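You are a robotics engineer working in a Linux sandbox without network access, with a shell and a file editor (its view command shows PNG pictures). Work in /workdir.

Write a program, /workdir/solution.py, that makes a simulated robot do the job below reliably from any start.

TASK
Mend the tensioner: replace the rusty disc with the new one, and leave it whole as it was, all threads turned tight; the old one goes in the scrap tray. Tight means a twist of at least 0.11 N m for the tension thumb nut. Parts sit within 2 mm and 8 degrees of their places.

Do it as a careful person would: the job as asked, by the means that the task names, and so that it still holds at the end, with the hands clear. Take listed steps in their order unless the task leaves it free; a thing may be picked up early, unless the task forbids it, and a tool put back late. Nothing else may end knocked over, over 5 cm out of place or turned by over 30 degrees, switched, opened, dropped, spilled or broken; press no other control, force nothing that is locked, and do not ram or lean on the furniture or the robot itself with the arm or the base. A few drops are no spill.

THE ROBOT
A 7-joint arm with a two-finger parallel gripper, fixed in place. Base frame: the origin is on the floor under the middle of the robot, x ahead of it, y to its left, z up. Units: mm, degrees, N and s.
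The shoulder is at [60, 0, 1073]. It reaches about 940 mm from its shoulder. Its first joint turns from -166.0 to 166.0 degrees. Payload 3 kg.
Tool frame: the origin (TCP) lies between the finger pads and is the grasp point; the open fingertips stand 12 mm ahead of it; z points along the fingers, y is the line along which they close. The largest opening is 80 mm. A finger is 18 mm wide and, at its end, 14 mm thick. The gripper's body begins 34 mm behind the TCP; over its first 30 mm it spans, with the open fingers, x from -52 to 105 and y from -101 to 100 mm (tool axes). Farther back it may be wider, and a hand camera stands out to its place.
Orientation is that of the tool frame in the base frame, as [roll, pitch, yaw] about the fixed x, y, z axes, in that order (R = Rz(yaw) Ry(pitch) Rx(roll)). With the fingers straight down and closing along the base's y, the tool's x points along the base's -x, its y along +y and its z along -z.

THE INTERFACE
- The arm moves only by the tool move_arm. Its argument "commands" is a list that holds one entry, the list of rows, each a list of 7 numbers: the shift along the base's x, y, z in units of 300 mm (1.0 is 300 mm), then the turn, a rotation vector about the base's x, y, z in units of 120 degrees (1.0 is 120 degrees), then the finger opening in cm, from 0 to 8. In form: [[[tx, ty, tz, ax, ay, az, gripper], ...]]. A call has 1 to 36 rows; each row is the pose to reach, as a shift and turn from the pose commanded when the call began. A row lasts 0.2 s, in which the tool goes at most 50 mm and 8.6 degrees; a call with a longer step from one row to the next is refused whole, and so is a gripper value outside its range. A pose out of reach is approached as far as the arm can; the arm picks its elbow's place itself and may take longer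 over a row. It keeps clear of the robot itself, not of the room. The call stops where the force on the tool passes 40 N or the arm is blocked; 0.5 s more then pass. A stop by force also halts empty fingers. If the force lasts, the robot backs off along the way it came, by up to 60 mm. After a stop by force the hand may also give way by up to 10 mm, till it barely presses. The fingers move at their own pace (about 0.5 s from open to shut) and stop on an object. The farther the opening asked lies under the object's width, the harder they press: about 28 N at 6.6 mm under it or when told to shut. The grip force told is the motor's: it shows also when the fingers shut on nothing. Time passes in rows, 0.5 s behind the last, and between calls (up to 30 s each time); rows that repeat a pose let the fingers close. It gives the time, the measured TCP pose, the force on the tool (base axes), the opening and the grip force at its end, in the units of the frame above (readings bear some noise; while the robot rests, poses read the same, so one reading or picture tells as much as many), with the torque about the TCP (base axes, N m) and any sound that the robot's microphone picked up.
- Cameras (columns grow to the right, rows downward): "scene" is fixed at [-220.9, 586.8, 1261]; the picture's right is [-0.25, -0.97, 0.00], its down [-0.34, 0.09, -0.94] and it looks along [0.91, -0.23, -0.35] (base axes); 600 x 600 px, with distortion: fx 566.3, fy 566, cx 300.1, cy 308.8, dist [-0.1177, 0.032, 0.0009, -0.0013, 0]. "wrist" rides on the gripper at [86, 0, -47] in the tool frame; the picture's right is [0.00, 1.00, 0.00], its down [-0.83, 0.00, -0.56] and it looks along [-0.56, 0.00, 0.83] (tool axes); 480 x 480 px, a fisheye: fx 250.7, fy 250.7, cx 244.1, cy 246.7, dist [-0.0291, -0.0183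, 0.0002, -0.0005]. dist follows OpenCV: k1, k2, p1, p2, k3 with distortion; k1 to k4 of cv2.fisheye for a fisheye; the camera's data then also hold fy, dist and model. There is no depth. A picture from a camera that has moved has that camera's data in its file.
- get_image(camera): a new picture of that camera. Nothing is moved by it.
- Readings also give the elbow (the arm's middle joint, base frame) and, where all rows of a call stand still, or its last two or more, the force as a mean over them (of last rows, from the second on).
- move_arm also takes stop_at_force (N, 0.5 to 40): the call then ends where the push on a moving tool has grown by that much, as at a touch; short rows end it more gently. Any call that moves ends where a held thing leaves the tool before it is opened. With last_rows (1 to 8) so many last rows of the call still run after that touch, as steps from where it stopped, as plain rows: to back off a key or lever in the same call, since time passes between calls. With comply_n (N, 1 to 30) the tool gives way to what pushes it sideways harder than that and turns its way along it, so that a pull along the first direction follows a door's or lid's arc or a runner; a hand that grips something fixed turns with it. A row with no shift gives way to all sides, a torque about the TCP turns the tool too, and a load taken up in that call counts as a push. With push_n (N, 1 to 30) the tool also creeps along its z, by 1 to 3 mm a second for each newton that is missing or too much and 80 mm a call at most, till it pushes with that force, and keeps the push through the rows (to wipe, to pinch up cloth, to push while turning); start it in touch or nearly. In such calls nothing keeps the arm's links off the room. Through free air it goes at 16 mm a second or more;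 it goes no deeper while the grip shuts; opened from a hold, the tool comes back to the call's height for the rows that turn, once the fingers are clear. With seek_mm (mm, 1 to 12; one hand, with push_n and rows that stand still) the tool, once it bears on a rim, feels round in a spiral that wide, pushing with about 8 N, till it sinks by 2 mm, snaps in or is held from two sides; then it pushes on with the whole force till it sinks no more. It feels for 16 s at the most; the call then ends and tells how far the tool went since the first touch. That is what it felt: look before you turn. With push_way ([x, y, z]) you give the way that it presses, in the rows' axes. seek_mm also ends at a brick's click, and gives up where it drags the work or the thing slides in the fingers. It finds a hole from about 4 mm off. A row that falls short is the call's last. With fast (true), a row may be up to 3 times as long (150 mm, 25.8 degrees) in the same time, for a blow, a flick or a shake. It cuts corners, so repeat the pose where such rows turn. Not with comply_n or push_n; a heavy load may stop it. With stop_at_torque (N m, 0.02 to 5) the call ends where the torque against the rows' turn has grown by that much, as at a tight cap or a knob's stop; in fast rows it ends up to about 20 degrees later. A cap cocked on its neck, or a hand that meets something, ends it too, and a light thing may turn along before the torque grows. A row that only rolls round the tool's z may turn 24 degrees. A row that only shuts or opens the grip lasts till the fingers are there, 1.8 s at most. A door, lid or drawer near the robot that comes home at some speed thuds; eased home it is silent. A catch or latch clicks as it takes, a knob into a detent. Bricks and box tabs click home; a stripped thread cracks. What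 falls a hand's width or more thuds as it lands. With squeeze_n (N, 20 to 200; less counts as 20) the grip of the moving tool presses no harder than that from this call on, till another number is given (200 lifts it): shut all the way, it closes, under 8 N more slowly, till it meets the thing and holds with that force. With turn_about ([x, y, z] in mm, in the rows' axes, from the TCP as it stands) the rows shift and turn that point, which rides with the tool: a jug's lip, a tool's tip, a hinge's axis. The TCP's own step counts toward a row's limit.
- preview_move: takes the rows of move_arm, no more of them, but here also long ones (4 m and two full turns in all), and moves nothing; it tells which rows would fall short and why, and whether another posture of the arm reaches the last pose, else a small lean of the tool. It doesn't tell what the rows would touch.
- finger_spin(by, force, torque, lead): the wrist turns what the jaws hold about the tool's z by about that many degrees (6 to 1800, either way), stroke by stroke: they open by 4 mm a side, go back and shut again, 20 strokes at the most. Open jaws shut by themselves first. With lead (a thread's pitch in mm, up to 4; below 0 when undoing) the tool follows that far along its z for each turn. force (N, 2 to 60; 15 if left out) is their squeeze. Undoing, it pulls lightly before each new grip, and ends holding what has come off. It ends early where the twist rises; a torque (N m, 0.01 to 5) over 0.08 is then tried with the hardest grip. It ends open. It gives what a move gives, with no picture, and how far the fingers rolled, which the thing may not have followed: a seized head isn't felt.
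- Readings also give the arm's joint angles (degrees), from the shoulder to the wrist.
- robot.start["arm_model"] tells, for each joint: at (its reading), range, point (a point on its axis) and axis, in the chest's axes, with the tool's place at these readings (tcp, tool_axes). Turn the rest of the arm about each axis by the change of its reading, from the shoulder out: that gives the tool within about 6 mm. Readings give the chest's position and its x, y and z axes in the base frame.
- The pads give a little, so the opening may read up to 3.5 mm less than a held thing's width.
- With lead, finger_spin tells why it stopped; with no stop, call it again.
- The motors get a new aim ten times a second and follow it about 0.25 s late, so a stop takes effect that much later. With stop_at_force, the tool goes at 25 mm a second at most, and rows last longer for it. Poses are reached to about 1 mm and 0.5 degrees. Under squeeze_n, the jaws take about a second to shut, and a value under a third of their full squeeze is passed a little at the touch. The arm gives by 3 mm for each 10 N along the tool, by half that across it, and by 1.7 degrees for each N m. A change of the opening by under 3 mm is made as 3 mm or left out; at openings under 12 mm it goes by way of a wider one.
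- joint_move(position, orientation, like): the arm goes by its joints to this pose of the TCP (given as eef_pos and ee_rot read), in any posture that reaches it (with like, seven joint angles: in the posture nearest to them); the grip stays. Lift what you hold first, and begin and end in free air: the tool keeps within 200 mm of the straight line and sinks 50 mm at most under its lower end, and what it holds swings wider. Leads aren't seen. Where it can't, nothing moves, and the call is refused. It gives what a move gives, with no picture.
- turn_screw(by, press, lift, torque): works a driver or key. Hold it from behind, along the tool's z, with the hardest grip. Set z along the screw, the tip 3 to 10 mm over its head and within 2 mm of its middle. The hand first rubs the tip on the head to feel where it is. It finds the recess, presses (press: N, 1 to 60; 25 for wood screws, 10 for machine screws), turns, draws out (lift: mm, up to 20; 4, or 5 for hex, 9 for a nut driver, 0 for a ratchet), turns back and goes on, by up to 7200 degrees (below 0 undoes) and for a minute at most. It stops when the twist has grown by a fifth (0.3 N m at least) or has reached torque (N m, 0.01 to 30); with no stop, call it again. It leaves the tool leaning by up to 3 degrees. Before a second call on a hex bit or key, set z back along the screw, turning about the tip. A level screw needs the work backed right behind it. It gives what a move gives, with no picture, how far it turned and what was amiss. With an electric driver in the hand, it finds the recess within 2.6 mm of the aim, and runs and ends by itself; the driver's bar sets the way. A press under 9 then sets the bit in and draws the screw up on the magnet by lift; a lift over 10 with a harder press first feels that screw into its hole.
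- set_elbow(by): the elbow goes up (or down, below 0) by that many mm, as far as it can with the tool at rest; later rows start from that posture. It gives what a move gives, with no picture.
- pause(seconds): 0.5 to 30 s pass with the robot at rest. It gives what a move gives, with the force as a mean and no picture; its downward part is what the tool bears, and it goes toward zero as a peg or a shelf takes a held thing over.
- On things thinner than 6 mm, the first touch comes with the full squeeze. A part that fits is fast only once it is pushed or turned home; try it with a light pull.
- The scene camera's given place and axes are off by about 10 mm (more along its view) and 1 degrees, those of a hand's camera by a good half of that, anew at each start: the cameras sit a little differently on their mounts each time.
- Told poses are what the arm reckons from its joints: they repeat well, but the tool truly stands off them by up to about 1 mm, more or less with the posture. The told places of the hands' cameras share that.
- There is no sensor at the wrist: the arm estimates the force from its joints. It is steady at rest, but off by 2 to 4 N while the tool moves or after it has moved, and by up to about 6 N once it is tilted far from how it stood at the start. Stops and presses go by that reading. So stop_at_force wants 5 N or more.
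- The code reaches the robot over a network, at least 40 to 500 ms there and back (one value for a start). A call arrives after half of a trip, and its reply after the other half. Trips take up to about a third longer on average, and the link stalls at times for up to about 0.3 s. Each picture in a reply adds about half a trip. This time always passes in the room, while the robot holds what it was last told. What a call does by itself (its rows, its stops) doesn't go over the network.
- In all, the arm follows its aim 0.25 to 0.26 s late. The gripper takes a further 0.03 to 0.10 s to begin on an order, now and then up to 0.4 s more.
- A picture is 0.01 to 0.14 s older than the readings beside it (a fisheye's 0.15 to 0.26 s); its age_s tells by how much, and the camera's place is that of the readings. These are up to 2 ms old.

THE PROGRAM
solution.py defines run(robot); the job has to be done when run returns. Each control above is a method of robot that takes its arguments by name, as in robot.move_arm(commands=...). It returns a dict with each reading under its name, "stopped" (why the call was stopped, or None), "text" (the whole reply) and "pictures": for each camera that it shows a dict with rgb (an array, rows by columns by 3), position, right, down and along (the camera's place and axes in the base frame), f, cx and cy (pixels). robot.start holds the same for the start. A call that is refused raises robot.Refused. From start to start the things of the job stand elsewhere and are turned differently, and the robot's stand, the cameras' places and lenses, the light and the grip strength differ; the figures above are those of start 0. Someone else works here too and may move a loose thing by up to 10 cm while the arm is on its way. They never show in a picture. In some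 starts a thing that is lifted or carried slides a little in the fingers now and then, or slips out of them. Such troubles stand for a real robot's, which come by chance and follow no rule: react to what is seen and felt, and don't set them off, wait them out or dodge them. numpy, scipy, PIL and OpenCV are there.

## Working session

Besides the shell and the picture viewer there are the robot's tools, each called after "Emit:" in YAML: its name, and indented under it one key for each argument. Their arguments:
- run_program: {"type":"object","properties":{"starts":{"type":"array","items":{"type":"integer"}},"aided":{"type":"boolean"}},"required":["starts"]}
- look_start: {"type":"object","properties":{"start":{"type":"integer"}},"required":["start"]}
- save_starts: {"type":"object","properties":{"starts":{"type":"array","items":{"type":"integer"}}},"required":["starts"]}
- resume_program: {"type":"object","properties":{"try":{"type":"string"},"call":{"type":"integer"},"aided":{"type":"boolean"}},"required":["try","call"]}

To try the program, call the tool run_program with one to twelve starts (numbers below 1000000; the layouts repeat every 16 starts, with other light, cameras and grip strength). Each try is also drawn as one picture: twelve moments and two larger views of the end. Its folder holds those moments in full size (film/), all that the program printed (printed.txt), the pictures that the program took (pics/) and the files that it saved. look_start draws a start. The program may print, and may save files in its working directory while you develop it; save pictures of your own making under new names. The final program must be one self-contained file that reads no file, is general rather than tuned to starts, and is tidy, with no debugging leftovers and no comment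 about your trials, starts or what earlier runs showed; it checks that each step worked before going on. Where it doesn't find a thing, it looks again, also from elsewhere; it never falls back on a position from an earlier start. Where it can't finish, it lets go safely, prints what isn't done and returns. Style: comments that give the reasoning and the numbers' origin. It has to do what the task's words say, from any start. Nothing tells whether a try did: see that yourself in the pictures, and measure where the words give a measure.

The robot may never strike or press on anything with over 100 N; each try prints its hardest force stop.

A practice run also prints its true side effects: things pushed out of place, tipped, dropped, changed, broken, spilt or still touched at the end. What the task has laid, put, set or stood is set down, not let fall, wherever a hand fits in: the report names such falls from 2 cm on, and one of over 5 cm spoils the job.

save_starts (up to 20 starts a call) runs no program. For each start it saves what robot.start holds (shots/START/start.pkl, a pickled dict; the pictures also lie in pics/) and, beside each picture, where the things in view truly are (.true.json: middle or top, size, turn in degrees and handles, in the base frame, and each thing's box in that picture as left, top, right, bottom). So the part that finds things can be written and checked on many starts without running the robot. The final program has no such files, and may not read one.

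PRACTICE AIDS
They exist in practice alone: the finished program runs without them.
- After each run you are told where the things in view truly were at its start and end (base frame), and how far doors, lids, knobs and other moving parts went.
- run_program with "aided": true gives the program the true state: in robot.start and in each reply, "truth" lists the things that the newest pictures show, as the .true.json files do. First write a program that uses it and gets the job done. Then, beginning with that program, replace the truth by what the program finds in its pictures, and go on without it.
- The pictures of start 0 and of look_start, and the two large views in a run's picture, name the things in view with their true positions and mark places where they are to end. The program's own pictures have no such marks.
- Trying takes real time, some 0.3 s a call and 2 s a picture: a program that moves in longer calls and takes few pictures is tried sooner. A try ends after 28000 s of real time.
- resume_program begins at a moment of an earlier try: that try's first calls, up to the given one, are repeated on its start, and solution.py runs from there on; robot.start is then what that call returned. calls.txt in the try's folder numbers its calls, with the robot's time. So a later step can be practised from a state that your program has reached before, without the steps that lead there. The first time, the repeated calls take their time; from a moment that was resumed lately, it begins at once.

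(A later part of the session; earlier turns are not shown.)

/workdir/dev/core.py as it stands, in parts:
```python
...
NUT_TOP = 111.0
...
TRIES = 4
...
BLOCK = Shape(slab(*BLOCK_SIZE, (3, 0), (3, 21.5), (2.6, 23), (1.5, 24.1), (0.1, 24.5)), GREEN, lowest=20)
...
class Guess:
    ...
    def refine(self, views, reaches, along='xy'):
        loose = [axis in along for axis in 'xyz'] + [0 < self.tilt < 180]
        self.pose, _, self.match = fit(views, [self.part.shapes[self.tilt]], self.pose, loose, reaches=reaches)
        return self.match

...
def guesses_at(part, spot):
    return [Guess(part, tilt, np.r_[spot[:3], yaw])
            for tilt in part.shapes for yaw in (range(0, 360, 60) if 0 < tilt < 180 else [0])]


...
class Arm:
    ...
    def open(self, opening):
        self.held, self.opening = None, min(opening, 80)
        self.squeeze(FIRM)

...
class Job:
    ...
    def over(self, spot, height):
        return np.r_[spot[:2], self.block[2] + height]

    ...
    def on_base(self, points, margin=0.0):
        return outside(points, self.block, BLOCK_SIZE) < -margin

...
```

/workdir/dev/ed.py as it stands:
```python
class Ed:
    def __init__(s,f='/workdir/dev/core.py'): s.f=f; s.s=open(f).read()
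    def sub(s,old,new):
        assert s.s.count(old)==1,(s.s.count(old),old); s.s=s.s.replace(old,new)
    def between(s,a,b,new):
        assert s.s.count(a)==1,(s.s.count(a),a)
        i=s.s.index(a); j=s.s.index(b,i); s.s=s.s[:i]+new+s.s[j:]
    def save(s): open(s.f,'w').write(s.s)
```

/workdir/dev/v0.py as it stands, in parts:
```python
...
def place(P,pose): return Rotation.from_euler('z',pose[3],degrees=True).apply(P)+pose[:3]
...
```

```bash
cd /workdir; export OMP_NUM_THREADS=1; python - <<'E'
import sys; sys.path.insert(0,'dev')
from ed import Ed
e=Ed()
e.sub('''    def read(self, pixels):
''','''    def in_line(self, point, z):
        """The point at this height that shows in the same place."""
        return self.eye + (point[:3] - self.eye) * (z - self.eye[2]) / (point[2] - self.eye[2])

    def read(self, pixels):
''')
e.sub('''            post = [self.over(self.block, height) - view.eye for height in range(10, int(NUT_TOP), 10)]
            taken = [view.eye + ray * (plan.pose[2] - view.eye[2]) / ray[2] for ray in post]
''','''            taken = [view.in_line(self.over(self.block, z), plan.pose[2]) for z in np.arange(10, NUT_TOP, 10)]
''')
e.sub('''                best = max(guesses_at(part, spot), key=lambda guess: guess.refine([view], (5, 3, 2)))
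''','''                raised = view.in_line(spot, self.block[2] + BLOCK.height + 4)
                spot = raised if self.on_base(raised) else spot[:3]
                best = max(guesses_at(part, spot), key=lambda guess: guess.refine([view], (5, 3, 2)))
''')
e.sub("yield best.pose[:3] if best.match > 0.7 else spot[:3]","yield best.pose[:3] if best.match > 0.7 else spot")
e.sub("for _ in range(4 * TRIES):","for _ in range(6 * TRIES):      # righting a part, or freeing it, takes several rounds")
e.save()
E
L=runs/045_start75/log.txt; n=$(grep -n "DROP spring" $L | head -1 | cut -d: -f1); sed -n "$((n-3)),+12p" $L | cut -c1-110; cat dev/x_case.py
```

```text
  < grasp True
> thread_on spring
> hover_over_post
      DROP spring near [-12.9 -12.7 140. ]
    #385 t=824.2 move_a 12  p=[469.4, 612.3, 958.8] r=[-180.0, -0.3, -134.3] ez=1257 w=25.7 F=[-0.2, -0.1, -0.
      T spring [445. 601. 854.] yaw 13.0 tilt 101
    #387 t=826.8 move_a 3  p=[469.7, 612.0, 959.0] r=[-180.0, -0.1, -134.8] ez=1257 w=11.7 F=[-0.1, -0.1, -0.3
> hover_over_post
    #388 t=827.8 move_a 2  p=[470.6, 611.9, 960.0] r=[-180.0, -0.2, -134.3] ez=1257 w=11.7 F=[0.0, 0.3, -0.3] 
    #390 picture 65
  < fit ([469.9 611.7 819.5 134.9] [0. 0. 0. 0. 0. 0.] 0.80)
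  < refit [469.9 611.7 819.5 134.9]
> leave_on_post spring

def trial(job): one(job, 'take off the spring', SPRING, [519, 445])
```

```bash
cd /workdir; export OMP_NUM_THREADS=1; printf "\ndef trial(job): one(job, 'fit the spring', SPRING, [470, 612])\n" > dev/x_case.py; python dev/mk.py runs/045_start75 387 dev/x_case.py
```

```text
[469.8, 611.9, 819.5, 135.1] [559.9, 500.1, 819.5, 156.4] {'NUT': [325.6, 561.0, 819.5], 'RUSTY': [556.0, 498.9, 823.5]}
```

Emit:
resume_program:
  try: "045_start75"
  call: 387
  aided: true

```text
start 75: the program ran to its end; ended at 1578 s after 445 calls; force stops 0; side effects: none; picture: runs/046_start75/film.png
truly, at the start (base frame, mm): disc middle [356.0, 670.0, 842.0], turned -45.0 degrees; disc middle [470.0, 612.0, 889.0], turned -45.0 degrees; release washer middle [470.0, 612.0, 895.0], turned -45.0 degrees; beehive spring middle [470.0, 612.0, 907.0], turned -45.0 degrees; tension thumb nut middle [470.0, 612.0, 923.0], turned -45.0 degrees; rusty disc middle [470.0, 612.0, 884.0], turned -45.0 degrees; scrap tray top [555.0, 500.0, 824.0], turned -25.0 degrees; tensioner leaflet middle [779.0, 256.0, 953.0], turned -44.0 degrees; scrap tray middle [555.0, 500.0, 832.0], turned -25.0 degrees
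truly, at the end (base frame, mm): disc middle [470.0, 612.0, 884.0], turned -46.0 degrees; disc middle [470.0, 612.0, 889.0], turned -45.0 degrees; release washer middle [470.0, 612.0, 895.0], turned -45.0 degrees; beehive spring middle [471.0, 612.0, 907.0], turned 136.0 degrees; tension thumb nut middle [326.0, 561.0, 827.0], turned 120.0 degrees; rusty disc middle [556.0, 499.0, 826.0], turned -159.0 degrees; scrap tray top [559.0, 501.0, 824.0], turned -24.0 degrees; tensioner block middle [470.0, 612.0, 874.0], turned -45.0 degrees; scrap tray middle [559.0, 501.0, 832.0], turned -24.0 degrees; pegboard middle [336.0, 732.0, 833.0], turned -45.0 degrees; belt pack middle [707.0, 665.0, 875.0], turned -39.0 degrees; belt pack middle [707.0, 665.0, 853.0], turned -42.0 degrees; belt pack middle [707.0, 665.0, 831.0], turned -45.0 degrees; polythene tube middle [283.0, 919.0, 820.0], its own corners [[159.0, 902.0, 820.0], [265.0, 795.0, 820.0], [407.0, 937.0, 820.0], [301.0, 1043.0, 820.0]], 100% lying open; belt pack middle [834.0, 537.0, 831.0], turned -49.0 degrees
Done fit the spring
```

```bash
cd /workdir; L=runs/046_start75/log.txt; grep "T spring\|> drag\|> pick_up\|< locate\|< grasp\|> put_down\|> inspect\| G \|push_n" $L | cut -c1-100 | head -60
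```

```text
      T spring [445. 601. 854.] yaw 13.0 tilt 101
> pick_up spring
> inspect spring [444.8 597.8 848. ]
    G [445.3 599.4 844. ] tilt 102 head 89 match 0.69 both 0.71 z 845.5
> inspect spring [443.8 597.6 848. ]
    G [445.4 599.6 844. ] tilt 102 head 89 match 0.69 both 0.71 z 845.6
    G [445.4 599.6 844. ] tilt 102 head 89 match 0.69 both 0.71 z 845.6
    G [445.8 601.2 844. ] tilt 102 head 251 match 0.65 both 0.44 z 845.3
  < locate [445.4 599.6 844. ] tilt 102 head 89 match 0.69
  < grasp False
> pick_up spring
> inspect spring [445.4 599.6 844. ]
    G [445.6 599.7 844. ] tilt 102 head 89 match 0.69 both 0.75 z 846.0
    G [445.6 599.7 844. ] tilt 102 head 89 match 0.69 both 0.75 z 846.0
> inspect spring [443.5 597.6 848. ]
    G [446.4 599.6 844. ] tilt 102 head 97 match 0.67 both 0.69 z 845.3
> inspect spring [644.  653.1 827.5]
> inspect spring [444.4 598.5 848. ]
    G [445.2 599.5 844. ] tilt 102 head 89 match 0.64 both 0.69 z 845.5
    G [445.2 599.5 844. ] tilt 102 head 89 match 0.64 both 0.74 z 845.5
> inspect spring [444.3 598.3 848. ]
    G [445.1 599.4 844. ] tilt 102 head 89 match 0.74 both 0.68 z 845.2
    G [445.1 599.3 844. ] tilt 102 head 89 match 0.67 both 0.68 z 845.1
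> inspect spring [651.7 643.8 827.5]
> inspect spring [677.5 572.  827.5]
> drag spring
    #128 t=1015.8 move_a 13 {'push_n': 5} p=[418.0, 611.6, 880.6] r=[-180.0, 0.0, -119.8] ez=1256 w=
      T spring [435. 606. 857.] yaw 96.0 tilt 124
      T spring [436. 602. 854.] yaw 67.0 tilt 101
> pick_up spring
> inspect spring [421.6 609.7 844. ]
> inspect spring [433.8 598.7 848. ]
    G [437.  600.5 844. ] tilt 102 head 72 match 0.81 both 0.78 z 846.0
  < locate [437.  600.5 844. ] tilt 102 head 72 match 0.81
  < grasp False
> pick_up spring
> inspect spring [437.  600.5 844. ]
    G [436.2 600.2 844. ] tilt 102 head 65 match 0.75 both 0.79 z 845.5
  < locate [436.2 600.2 844. ] tilt 102 head 65 match 0.75
> drag spring
    #177 t=1097.3 move_a 9 {'push_n': 5} p=[419.4, 609.9, 877.8] r=[179.9, 0.1, -14.9] ez=1235 w=0.0
      T spring [431. 605. 855.] yaw 133.0 tilt 104
> pick_up spring
> inspect spring [424.1 607.2 844. ]
> inspect spring [427.8 601.9 848. ]
> inspect spring [427. 603. 848.]
> inspect spring [626.9 663.9 827.5]
> inspect spring [662.7 584.9 827.5]
> inspect spring [679.2 568.6 827.5]
> inspect spring [427.5 605.  848. ]
    G [426.3 604.5 844. ] tilt 102 head 57 match 0.62 both 0.56 z 845.5
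    G [426.3 604.5 844. ] tilt 102 head 57 match 0.62 both 0.49 z 845.4
> inspect spring [679.2 553.7 827.5]
> inspect spring [428.7 602.8 848. ]
    G [430.2 604.4 844. ] tilt 102 head 62 match 0.71 both 0.71 z 845.5
    G [430.2 604.4 844. ] tilt 102 head 62 match 0.71 both 0.72 z 845.5
  < locate [430.2 604.4 844. ] tilt 102 head 62 match 0.71
  < grasp False
> pick_up spring
> inspect spring [430.2 604.4 844. ]
```

```bash
cd /workdir; export OMP_NUM_THREADS=1; awk 'length>120{print FILENAME": "FNR}' dev/core.py; python - <<'E'
import ast,re,collections
s=open('dev/core.py').read(); t=ast.parse(s)
words=collections.Counter(re.findall(r'\w+',s))
names=set()
for n in ast.walk(t):
    if isinstance(n,(ast.FunctionDef,ast.ClassDef)): names.add(n.name)
    if isinstance(n,ast.Name) and isinstance(n.ctx,ast.Store): names.add(n.id)
    if isinstance(n,ast.Attribute) and isinstance(n.ctx,ast.Store): names.add(n.attr)
    if isinstance(n,ast.alias): names.add((n.asname or n.name).split('.')[0])
    if isinstance(n,ast.arg): names.add(n.arg)
print('used once:',[n for n in names if words[n]<2])
print([l for l in s.split('\n') if re.search(r'truth|open\(["\']|trial|start \d|earlier run|debug|TODO',l)])
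E
sed -n '/^    def sightings/,/^    def locate/p;/^    def bring/,/^    def close_on/p;/^    def withdraw/,$p' dev/core.py; sed -n 1,62p dev/core.py | tail -14
```

```text
used once: []
[]
    def sightings(self, part, least_match=0.6):
        """Spots that look like the part in views from high up, those nearest to its last place first."""
        last = self.lies[part]
        for along, left in (0, 0), (0, 150), (0, -150), (130, 0), (0, 300):
            view = self.look_down_on(last + self.ahead(along, left), self.yaw)
            plan = Plan(view, self.block + np.r_[8 * UP, 0], cell=1.5)
            # In the plan, the post and what it carries lie stretched out away from the camera.
            taken = [view.in_line(self.over(self.block, z), plan.pose[2]) for z in np.arange(10, NUT_TOP, 10)]
            taken += [spot for other, spot in self.lies.items() if other is not part]
            spots = [pose for pose, _ in plan.patches(part.shapes[0].colour, 100, 1600)
                     if min(apart(pose, other) for other in taken) > 20 and self.plan.value(self.to_edge, pose) > 8]
            for spot in sorted(spots, key=lambda spot: apart(spot, last)):
                raised = view.in_line(spot, self.block[2] + BLOCK.height + 4)
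                spot = raised if self.on_base(raised) else spot[:3]
                best = max(guesses_at(part, spot), key=lambda guess: guess.refine([view], (5, 3, 2)))
                if best.match > least_match:
                    self.come_down()
                    yield best.pose[:3] if best.match > 0.7 else spot
                    self.travel(self.block, CRUISE)

    def locate(self, part):
    def bring(self, part, deliver, yaw=None):
        """Take a part from wherever it is and deliver it, starting over if it gets away."""
        for _ in range(6 * TRIES):      # righting a part, or freeing it, takes several rounds
            try:
                if part in self.lies:
                    self.pick_up(part)
                elif not self.arm.held and deliver == self.thread_on:       # it may be in its place already
                    self.hover_over_post()
                    if self.leave_on_post(part):
                        return
                elif not self.arm.held:
                    self.take_off(part, yaw)
                if self.arm.held and deliver(part):
                    return
            except Slipped as slip:
                print(f'Looking again: {slip}.')
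                if apart(self.arm.position, self.block) < 15:
                    self.lies.pop(part, None)       # most likely it is back on the post
                else:
                    self.lies[part] = self.over(self.arm.position, 0)
            except Cramped:
                if not self.in_tray(self.lies[part]):       # the light tray would be dragged along
                    self.drag(part)
                elif part is RUSTY:     # it has slipped to where it belongs
                    return
            except Blocked:
                self.survey()
        raise Stuck(f"the {part.name} can't be found, or won't go where it should")

    def close_on(self, part, lowest, highest):
    def withdraw(self):
        """Set down whatever is held, and take the hand clear."""
        with suppress(Stuck):
            if self.arm.held:
                self.put_down(self.arm.held, self.yaw)
        if self.arm.held:           # there is no good place for it, so it goes straight down till it bears
            self.arm.held = None
            self.arm.feel_down(self.over(self.arm.aim, FINGERTIP), CREEP)
        self.arm.open(self.arm.width + 6)
        self.arm.move(np.r_[self.arm.aim[:2], max(self.arm.aim[2], BENCH + 220)], lean=0)


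def run(robot):
    job = Job(robot)
    steps = list(job.steps())
    try:
        while steps:
            steps[0][1]()
            steps.pop(0)
        print('Done: the new disc is in, the nut is tight and the rusty disc lies in the tray.')
    except Exception as trouble:    # whatever it is, the hand must still let go and withdraw
        print(f'Stopped: {trouble}.  Not done: ' + '; '.join(name for name, _ in steps) + '.')
    job.withdraw()
BLOCK_SIZE, TRAY_INSIDE = np.array([90.0, 80.0]), np.array([101.0, 81.0])

# Colours as (log R/G, log B/G), which shade leaves alone.  All but the first are
# differences from the bench's wood, so a camera's colour cast drops out, too.
WOOD_TONE = np.array([0.25, -0.37])
WOOD, GREEN, RED = (0.0, 0.0), (-0.72, 0.2), (0.7, 0.35)
GREY, YELLOW, RUST = (-0.23, 0.34), (0.0, -0.6), (0.3, 0.02)
PALETTE = [WOOD, GREEN, RED, GREY, YELLOW, RUST]
BLEED = 1.2                     # pixels that a colour edge shifts by, per unit of log brightness across it

# A part that has tipped over is gripped with the hand leaning one way, and let go with it leaning the other.
# At the first two leans the fingertips still reach the bench before the camera or the box on the hand's back.
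# A part that lies upside down needs the third to get past its balance.
LEAN_IN, LEAN_OUT, LEAN_OVER = -21.0, 45.0, 54.0
```

```bash
cd /workdir; cp dev/core.py dev/core_047.py; cp dev/core.py solution.py; wc -l solution.py
```

```text
1202 solution.py
```

Emit:
run_program:
  starts: [84,85,86,87,88,89,90,91,92,93,94,95]

```text
start 84: the program ran to its end; ended at 878 s after 339 calls; force stops 0; side effects: none; picture: runs/047_start84/film.png
truly, at the start (base frame, mm): disc middle [462.0, 564.0, 842.0], turned -45.0 degrees; disc middle [576.0, 506.0, 889.0], turned -45.0 degrees; release washer middle [576.0, 506.0, 895.0], turned -45.0 degrees; beehive spring middle [576.0, 506.0, 907.0], turned -45.0 degrees; tension thumb nut middle [576.0, 506.0, 923.0], turned -45.0 degrees; rusty disc middle [576.0, 506.0, 884.0], turned -45.0 degrees; scrap tray top [685.0, 406.0, 824.0], turned -71.0 degrees
truly, at the end (base frame, mm): disc middle [576.0, 505.0, 884.0], turned -45.0 degrees; disc middle [576.0, 505.0, 889.0], turned -44.0 degrees; release washer middle [576.0, 505.0, 895.0], turned -45.0 degrees; beehive spring middle [576.0, 505.0, 907.0], turned -45.0 degrees; tension thumb nut middle [576.0, 505.0, 923.0], turned -65.0 degrees; rusty disc middle [680.0, 415.0, 826.0], turned -45.0 degrees; scrap tray top [685.0, 406.0, 824.0], turned -71.0 degrees; tensioner block middle [576.0, 505.0, 874.0], turned -45.0 degrees; scrap tray middle [685.0, 406.0, 832.0], turned -71.0 degrees; pegboard middle [442.0, 626.0, 833.0], turned -45.0 degrees; belt pack middle [813.0, 559.0, 875.0], turned -39.0 degrees; belt pack middle [813.0, 559.0, 853.0], turned -42.0 degrees; belt pack middle [813.0, 559.0, 831.0], turned -45.0 degrees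; polythene tube middle [389.0, 813.0, 820.0], its own corners [[265.0, 795.0, 820.0], [371.0, 689.0, 820.0], [513.0, 831.0, 820.0], [407.0, 937.0, 820.0]], 100% lying open; belt pack middle [940.0, 431.0, 831.0], turned -49.0 degrees
Done: the new disc is in, the nut is tight and the rusty disc lies in the tray.

start 85: the program ran to its end; ended at 873 s after 333 calls; force stops 0; side effects: none; picture: runs/047_start85/film.png
truly, at the start (base frame, mm): disc middle [426.0, 599.0, 842.0], turned -45.0 degrees; disc middle [541.0, 541.0, 889.0], turned -45.0 degrees; release washer middle [541.0, 541.0, 895.0], turned -45.0 degrees; beehive spring middle [541.0, 541.0, 907.0], turned -45.0 degrees; tension thumb nut middle [541.0, 541.0, 923.0], turned -45.0 degrees; rusty disc middle [541.0, 541.0, 884.0], turned -45.0 degrees; scrap tray top [605.0, 372.0, 824.0], turned -66.0 degrees
truly, at the end (base frame, mm): disc middle [540.0, 541.0, 884.0], turned -45.0 degrees; disc middle [541.0, 541.0, 889.0], turned -45.0 degrees; release washer middle [540.0, 541.0, 895.0], turned -45.0 degrees; beehive spring middle [540.0, 541.0, 907.0], turned -45.0 degrees; tension thumb nut middle [541.0, 541.0, 923.0], turned -66.0 degrees; rusty disc middle [606.0, 374.0, 826.0], turned -46.0 degrees; scrap tray top [605.0, 372.0, 824.0], turned -66.0 degrees; tensioner block middle [541.0, 541.0, 874.0], turned -45.0 degrees; scrap tray middle [605.0, 372.0, 832.0], turned -66.0 degrees; pegboard middle [406.0, 661.0, 833.0], turned -45.0 degrees; belt pack middle [778.0, 594.0, 875.0], turned -39.0 degrees; belt pack middle [778.0, 594.0, 853.0], turned -42.0 degrees; belt pack middle [778.0, 594.0, 831.0], turned -45.0 degrees; polythene tube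 middle [354.0, 849.0, 820.0], its own corners [[230.0, 831.0, 820.0], [336.0, 725.0, 820.0], [477.0, 866.0, 820.0], [371.0, 972.0, 820.0]], 100% lying open; belt pack middle [905.0, 467.0, 831.0], turned -49.0 degrees
Done: the new disc is in, the nut is tight and the rusty disc lies in the tray.

start 86: the program ran to its end; ended at 974 s after 327 calls; force stops 0; side effects: none; picture: runs/047_start86/film.png
truly, at the start (base frame, mm): disc middle [320.0, 634.0, 842.0], turned -45.0 degrees; disc middle [435.0, 576.0, 889.0], turned -45.0 degrees; release washer middle [435.0, 576.0, 895.0], turned -45.0 degrees; beehive spring middle [435.0, 576.0, 907.0], turned -45.0 degrees; tension thumb nut middle [435.0, 576.0, 923.0], turned -45.0 degrees; rusty disc middle [435.0, 576.0, 884.0], turned -45.0 degrees; scrap tray top [579.0, 464.0, 824.0], turned -24.0 degrees; tensioner block middle [435.0, 576.0, 874.0], turned -45.0 degrees; scrap tray middle [579.0, 464.0, 832.0], turned -24.0 degrees; pegboard middle [301.0, 697.0, 833.0], turned -45.0 degrees
truly, at the end (base frame, mm): disc middle [435.0, 576.0, 884.0], turned -45.0 degrees; disc middle [435.0, 576.0, 889.0], turned -45.0 degrees; release washer middle [435.0, 576.0, 895.0], turned -45.0 degrees; beehive spring middle [435.0, 577.0, 907.0], turned -45.0 degrees; tension thumb nut middle [435.0, 576.0, 923.0], turned -63.0 degrees; rusty disc middle [573.0, 483.0, 826.0], turned -45.0 degrees; scrap tray top [580.0, 464.0, 824.0], turned -24.0 degrees; tensioner block middle [435.0, 576.0, 874.0], turned -45.0 degrees; pegboard middle [301.0, 697.0, 833.0], turned -45.0 degrees; scrap tray middle [580.0, 464.0, 832.0], turned -24.0 degrees; belt pack middle [672.0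, 629.0, 875.0], turned -39.0 degrees; belt pack middle [672.0, 629.0, 853.0], turned -42.0 degrees; belt pack middle [672.0, 629.0, 831.0], turned -45.0 degrees; polythene tube middle [247.0, 884.0, 820.0], its own corners [[124.0, 866.0, 820.0], [230.0, 760.0, 820.0], [371.0, 902.0, 820.0], [265.0, 1008.0, 820.0]], 100% lying open; belt pack middle [799.0, 502.0, 831.0], turned -49.0 degrees
Done: the new disc is in, the nut is tight and the rusty disc lies in the tray.

start 87: the program ran to its end; ended at 913 s after 334 calls; force stops 0; side effects: none; picture: runs/047_start87/film.png
truly, at the start (base frame, mm): disc middle [391.0, 634.0, 842.0], turned -45.0 degrees; disc middle [506.0, 576.0, 889.0], turned -45.0 degrees; release washer middle [506.0, 576.0, 895.0], turned -45.0 degrees; beehive spring middle [506.0, 576.0, 907.0], turned -45.0 degrees; tension thumb nut middle [506.0, 576.0, 923.0], turned -45.0 degrees; rusty disc middle [506.0, 576.0, 884.0], turned -45.0 degrees; scrap tray top [584.0, 469.0, 824.0], turned -71.0 degrees; scrap tray middle [584.0, 469.0, 832.0], turned -71.0 degrees; tensioner block middle [506.0, 576.0, 874.0], turned -45.0 degrees
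truly, at the end (base frame, mm): disc middle [505.0, 576.0, 884.0], turned -45.0 degrees; disc middle [505.0, 576.0, 889.0], turned -45.0 degrees; release washer middle [505.0, 577.0, 895.0], turned -45.0 degrees; beehive spring middle [505.0, 577.0, 907.0], turned -45.0 degrees; tension thumb nut middle [505.0, 576.0, 923.0], turned -68.0 degrees; rusty disc middle [585.0, 470.0, 826.0], turned -45.0 degrees; scrap tray top [585.0, 469.0, 824.0], turned -71.0 degrees; tensioner block middle [505.0, 576.0, 874.0], turned -45.0 degrees; scrap tray middle [585.0, 469.0, 832.0], turned -71.0 degrees; pegboard middle [371.0, 697.0, 833.0], turned -45.0 degrees; belt pack middle [742.0, 629.0, 875.0], turned -39.0 degrees; belt pack middle [742.0, 629.0, 853.0], turned -42.0 degrees; belt pack middle [742.0, 629.0, 831.0], turned -45.0 degrees; polythene tube middle [318.0, 884.0, 820.0], its own corners [[194.0, 866.0, 820.0], [301.0, 760.0, 820.0], [442.0, 902.0, 820.0], [336.0, 1008.0, 820.0]], 100% lying open; belt pack middle [870.0, 502.0, 831.0], turned -49.0 degrees
Done: the new disc is in, the nut is tight and the rusty disc lies in the tray.

start 88: the program ran to its end; ended at 855 s after 330 calls; force stops 0; side effects: none; picture: runs/047_start88/film.png
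truly, at the start (base frame, mm): disc middle [391.0, 705.0, 842.0], turned -45.0 degrees; disc middle [506.0, 647.0, 889.0], turned -45.0 degrees; release washer middle [506.0, 647.0, 895.0], turned -45.0 degrees; beehive spring middle [506.0, 647.0, 907.0], turned -45.0 degrees; tension thumb nut middle [506.0, 647.0, 923.0], turned -45.0 degrees; rusty disc middle [506.0, 647.0, 884.0], turned -45.0 degrees; scrap tray top [566.0, 525.0, 824.0], turned -47.0 degrees
truly, at the end (base frame, mm): disc middle [505.0, 647.0, 884.0], turned -45.0 degrees; disc middle [506.0, 647.0, 889.0], turned -45.0 degrees; release washer middle [505.0, 647.0, 895.0], turned -45.0 degrees; beehive spring middle [505.0, 647.0, 907.0], turned -45.0 degrees; tension thumb nut middle [505.0, 647.0, 923.0], turned -63.0 degrees; rusty disc middle [566.0, 526.0, 826.0], turned -45.0 degrees; scrap tray top [567.0, 525.0, 824.0], turned -47.0 degrees; tensioner block middle [505.0, 647.0, 874.0], turned -45.0 degrees; scrap tray middle [567.0, 525.0, 832.0], turned -47.0 degrees; pegboard middle [371.0, 767.0, 833.0], turned -45.0 degrees; belt pack middle [742.0, 700.0, 875.0], turned -39.0 degrees; belt pack middle [742.0, 700.0, 853.0], turned -42.0 degrees; belt pack middle [742.0, 700.0, 831.0], turned -45.0 degrees; polythene tube middle [318.0, 955.0, 820.0], its own corners [[194.0, 937.0, 820.0], [301.0, 831.0, 820.0], [442.0, 972.0, 820.0], [336.0, 1078.0, 820.0]], 100% lying open; belt pack middle [870.0, 573.0, 831.0], turned -49.0 degrees
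Done: the new disc is in, the nut is tight and the rusty disc lies in the tray.

start 89: the program ran to its end; ended at 875 s after 331 calls; force stops 0; side effects: none; picture: runs/047_start89/film.png
truly, at the start (base frame, mm): disc middle [391.0, 493.0, 842.0], turned -45.0 degrees; disc middle [506.0, 435.0, 889.0], turned -45.0 degrees; release washer middle [506.0, 435.0, 895.0], turned -45.0 degrees; beehive spring middle [506.0, 435.0, 907.0], turned -45.0 degrees; tension thumb nut middle [506.0, 435.0, 923.0], turned -45.0 degrees; rusty disc middle [506.0, 435.0, 884.0], turned -45.0 degrees; scrap tray top [528.0, 256.0, 824.0], turned -33.0 degrees; pegboard middle [371.0, 555.0, 833.0], turned -45.0 degrees
truly, at the end (base frame, mm): disc middle [505.0, 435.0, 884.0], turned -47.0 degrees; disc middle [505.0, 435.0, 889.0], turned -44.0 degrees; release washer middle [505.0, 435.0, 895.0], turned -45.0 degrees; beehive spring middle [505.0, 435.0, 907.0], turned -45.0 degrees; tension thumb nut middle [505.0, 435.0, 923.0], turned -68.0 degrees; rusty disc middle [528.0, 257.0, 826.0], turned -45.0 degrees; scrap tray top [528.0, 256.0, 824.0], turned -33.0 degrees; tensioner block middle [505.0, 435.0, 874.0], turned -45.0 degrees; pegboard middle [371.0, 555.0, 833.0], turned -45.0 degrees; scrap tray middle [528.0, 256.0, 832.0], turned -33.0 degrees; belt pack middle [742.0, 488.0, 875.0], turned -39.0 degrees; belt pack middle [742.0, 488.0, 853.0], turned -42.0 degrees; belt pack middle [742.0, 488.0, 831.0], turned -45.0 degrees; polythene tube middle [318.0, 742.0, 820.0], its own corners [[194.0, 725.0, 820.0], [301.0, 619.0, 820.0], [442.0, 760.0, 820.0], [336.0, 866.0, 820.0]], 100% lying open; belt pack middle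 [870.0, 361.0, 831.0], turned -49.0 degrees
Done: the new disc is in, the nut is tight and the rusty disc lies in the tray.

start 90: the program ran to its end; ended at 904 s after 333 calls; force stops 0; side effects: none; picture: runs/047_start90/film.png
truly, at the start (base frame, mm): disc middle [462.0, 493.0, 842.0], turned -45.0 degrees; disc middle [576.0, 435.0, 889.0], turned -45.0 degrees; release washer middle [576.0, 435.0, 895.0], turned -45.0 degrees; beehive spring middle [576.0, 435.0, 907.0], turned -45.0 degrees; tension thumb nut middle [576.0, 435.0, 923.0], turned -45.0 degrees; rusty disc middle [576.0, 435.0, 884.0], turned -45.0 degrees; scrap tray top [494.0, 363.0, 824.0], turned -132.0 degrees; scrap tray middle [494.0, 363.0, 832.0], turned -132.0 degrees; tensioner block middle [576.0, 435.0, 874.0], turned -45.0 degrees; pegboard middle [442.0, 555.0, 833.0], turned -45.0 degrees
truly, at the end (base frame, mm): 
Done: the new disc is in, the nut is tight and the rusty disc lies in the tray.

start 91: the program ran to its end; ended at 950 s after 327 calls; force stops 0; side effects: none; picture: runs/047_start91/film.png
truly, at the start (base frame, mm): disc middle [356.0, 670.0, 842.0], turned -45.0 degrees; disc middle [470.0, 612.0, 889.0], turned -45.0 degrees; release washer middle [470.0, 612.0, 895.0], turned -45.0 degrees; beehive spring middle [470.0, 612.0, 907.0], turned -45.0 degrees; tension thumb nut middle [470.0, 612.0, 923.0], turned -45.0 degrees; rusty disc middle [470.0, 612.0, 884.0], turned -45.0 degrees; scrap tray top [555.0, 500.0, 824.0], turned -25.0 degrees
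truly, at the end (base frame, mm): disc middle [469.0, 612.0, 884.0], turned -45.0 degrees; disc middle [470.0, 612.0, 889.0], turned -46.0 degrees; release washer middle [469.0, 612.0, 895.0], turned -46.0 degrees; beehive spring middle [470.0, 613.0, 907.0], turned -46.0 degrees; tension thumb nut middle [470.0, 612.0, 923.0], turned -67.0 degrees; rusty disc middle [556.0, 499.0, 826.0], turned -45.0 degrees; scrap tray top [555.0, 500.0, 824.0], turned -25.0 degrees; tensioner block middle [470.0, 612.0, 874.0], turned -46.0 degrees; scrap tray middle [555.0, 500.0, 832.0], turned -25.0 degrees; pegboard middle [336.0, 732.0, 833.0], turned -45.0 degrees; belt pack middle [707.0, 665.0, 875.0], turned -39.0 degrees; belt pack middle [707.0, 665.0, 853.0], turned -42.0 degrees; belt pack middle [707.0, 665.0, 831.0], turned -45.0 degrees; polythene tube middle [283.0, 919.0, 820.0], its own corners [[159.0, 902.0, 820.0], [265.0, 795.0, 820.0], [407.0, 937.0, 820.0], [301.0, 1043.0, 820.0]], 100% lying open; belt pack middle [834.0, 537.0, 831.0], turned -49.0 degrees
Done: the new disc is in, the nut is tight and the rusty disc lies in the tray.

start 92: the program ran to its end; ended at 880 s after 335 calls; force stops 0; side effects: none; picture: runs/047_start92/film.png
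truly, at the start (base frame, mm): disc middle [462.0, 634.0, 842.0], turned -45.0 degrees; disc middle [576.0, 576.0, 889.0], turned -45.0 degrees; release washer middle [576.0, 576.0, 895.0], turned -45.0 degrees; beehive spring middle [576.0, 576.0, 907.0], turned -45.0 degrees; tension thumb nut middle [576.0, 576.0, 923.0], turned -45.0 degrees; rusty disc middle [576.0, 576.0, 884.0], turned -45.0 degrees; scrap tray top [637.0, 429.0, 824.0], turned -35.0 degrees
truly, at the end (base frame, mm): 
Done: the new disc is in, the nut is tight and the rusty disc lies in the tray.

start 93: the program ran to its end; ended at 941 s after 356 calls; force stops 0; side effects: none; picture: runs/047_start93/film.png
truly, at the start (base frame, mm): disc middle [391.0, 705.0, 842.0], turned -45.0 degrees; disc middle [506.0, 647.0, 889.0], turned -45.0 degrees; release washer middle [506.0, 647.0, 895.0], turned -45.0 degrees; beehive spring middle [506.0, 647.0, 907.0], turned -45.0 degrees; tension thumb nut middle [506.0, 647.0, 923.0], turned -45.0 degrees; rusty disc middle [506.0, 647.0, 884.0], turned -45.0 degrees; scrap tray top [599.0, 473.0, 824.0], turned -50.0 degrees; scrap tray middle [599.0, 473.0, 832.0], turned -50.0 degrees
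truly, at the end (base frame, mm): 
Done: the new disc is in, the nut is tight and the rusty disc lies in the tray.

start 94: the program ran to its end; ended at 950 s after 331 calls; force stops 0; side effects: none; picture: runs/047_start94/film.png
truly, at the start (base frame, mm): disc middle [497.0, 528.0, 842.0], turned -45.0 degrees; disc middle [612.0, 470.0, 889.0], turned -45.0 degrees; release washer middle [612.0, 470.0, 895.0], turned -45.0 degrees; beehive spring middle [612.0, 470.0, 907.0], turned -45.0 degrees; tension thumb nut middle [612.0, 470.0, 923.0], turned -45.0 degrees; rusty disc middle [612.0, 470.0, 884.0], turned -45.0 degrees; scrap tray top [740.0, 379.0, 824.0], turned -45.0 degrees; tensioner block middle [612.0, 470.0, 874.0], turned -45.0 degrees; scrap tray middle [740.0, 379.0, 832.0], turned -45.0 degrees
truly, at the end (base frame, mm): disc middle [612.0, 470.0, 884.0], turned -44.0 degrees; disc middle [612.0, 470.0, 889.0], turned -44.0 degrees; release washer middle [612.0, 470.0, 895.0], turned -45.0 degrees; beehive spring middle [612.0, 471.0, 907.0], turned -45.0 degrees; tension thumb nut middle [612.0, 470.0, 923.0], turned -66.0 degrees; rusty disc middle [730.0, 388.0, 826.0], turned -45.0 degrees; scrap tray top [740.0, 379.0, 824.0], turned -45.0 degrees; tensioner block middle [612.0, 470.0, 874.0], turned -45.0 degrees; scrap tray middle [740.0, 379.0, 832.0], turned -45.0 degrees; pegboard middle [477.0, 590.0, 833.0], turned -45.0 degrees; belt pack middle [849.0, 523.0, 875.0], turned -39.0 degrees; belt pack middle [849.0, 523.0, 853.0], turned -42.0 degrees; belt pack middle [849.0, 523.0, 831.0], turned -45.0 degrees; polythene tube middle [424.0, 778.0, 820.0], its own corners [[301.0, 760.0, 820.0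], [407.0, 654.0, 820.0], [548.0, 795.0, 820.0], [442.0, 902.0, 820.0]], 100% lying open; belt pack middle [976.0, 396.0, 831.0], turned -49.0 degrees
Done: the new disc is in, the nut is tight and the rusty disc lies in the tray.

start 95: the program ran to its end; ended at 857 s after 329 calls; force stops 1, the hardest at 40 N; side effects: none; picture: runs/047_start95/film.png
truly, at the start (base frame, mm): disc middle [426.0, 599.0, 842.0], turned -45.0 degrees; disc middle [541.0, 541.0, 889.0], turned -45.0 degrees; release washer middle [541.0, 541.0, 895.0], turned -45.0 degrees; beehive spring middle [541.0, 541.0, 907.0], turned -45.0 degrees; tension thumb nut middle [541.0, 541.0, 923.0], turned -45.0 degrees; rusty disc middle [541.0, 541.0, 884.0], turned -45.0 degrees; scrap tray top [569.0, 376.0, 824.0], turned -29.0 degrees
truly, at the end (base frame, mm): 
Done: the new disc is in, the nut is tight and the rusty disc lies in the tray.
```

```bash
cd /workdir; export OMP_NUM_THREADS=1; cmp solution.py dev/core_047.py && cmp solution.py runs/047_start95/solution.py && echo same; python - <<'E'
import cv2, numpy as np
ims=[]
for s in (90,92,93,95):
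    im=cv2.imread(f'runs/047_start{s}/film.png')[-400:]
    c=np.hstack([im[:,120:520],im[:,760:1160]]); cv2.putText(c,str(s),(5,390),0,1,(0,0,255),2); ims.append(c)
cv2.imwrite('view/end_047.png',np.vstack([np.hstack(ims[:2]),np.hstack(ims[2:])]))
E
ls runs/047_start95 runs/047_start95/film 2>/dev/null | head -40; grep -n -i "stop\|40" runs/047_start95/calls.txt | grep -i "stop\|force" | head; tail -16 runs/047_start95/calls.txt; cat runs/047_start95/printed.txt
```

```text
same
runs/047_start95:
calls.txt
film
film.png
pics
printed.txt
solution.py

runs/047_start95/film:
00_0s.png
01_21s.png
02_44s.png
03_62s.png
04_128s.png
05_284s.png
06_335s.png
07_412s.png
08_485s.png
09_570s.png
10_718s.png
11_857s.png
314 838.1 s move_arm
315 838.9 s move_arm
316 840.2 s move_arm
317 841.2 s move_arm
318 842.4 s move_arm
319 843.3 s move_arm
320 844.4 s pause
321 844.5 s get_image
322 845.9 s move_arm
323 846.9 s move_arm
324 850.0 s move_arm
325 851.5 s move_arm
326 852.5 s move_arm
327 853.9 s move_arm
328 855.2 s move_arm
329 856.6 s move_arm
Done: the new disc is in, the nut is tight and the rusty disc lies in the tray.
```

View /workdir/view/end_047.png

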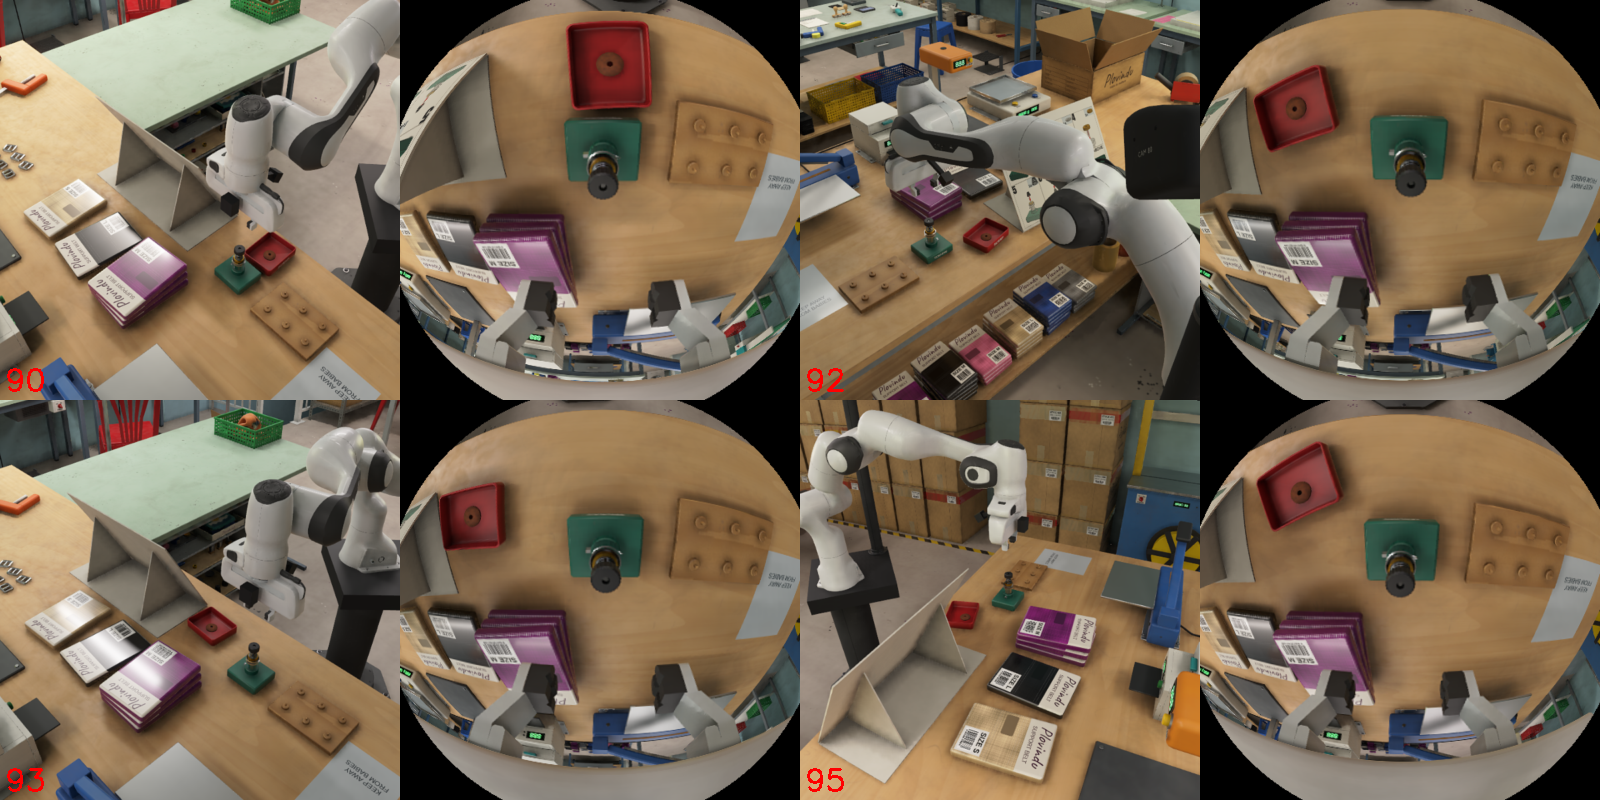

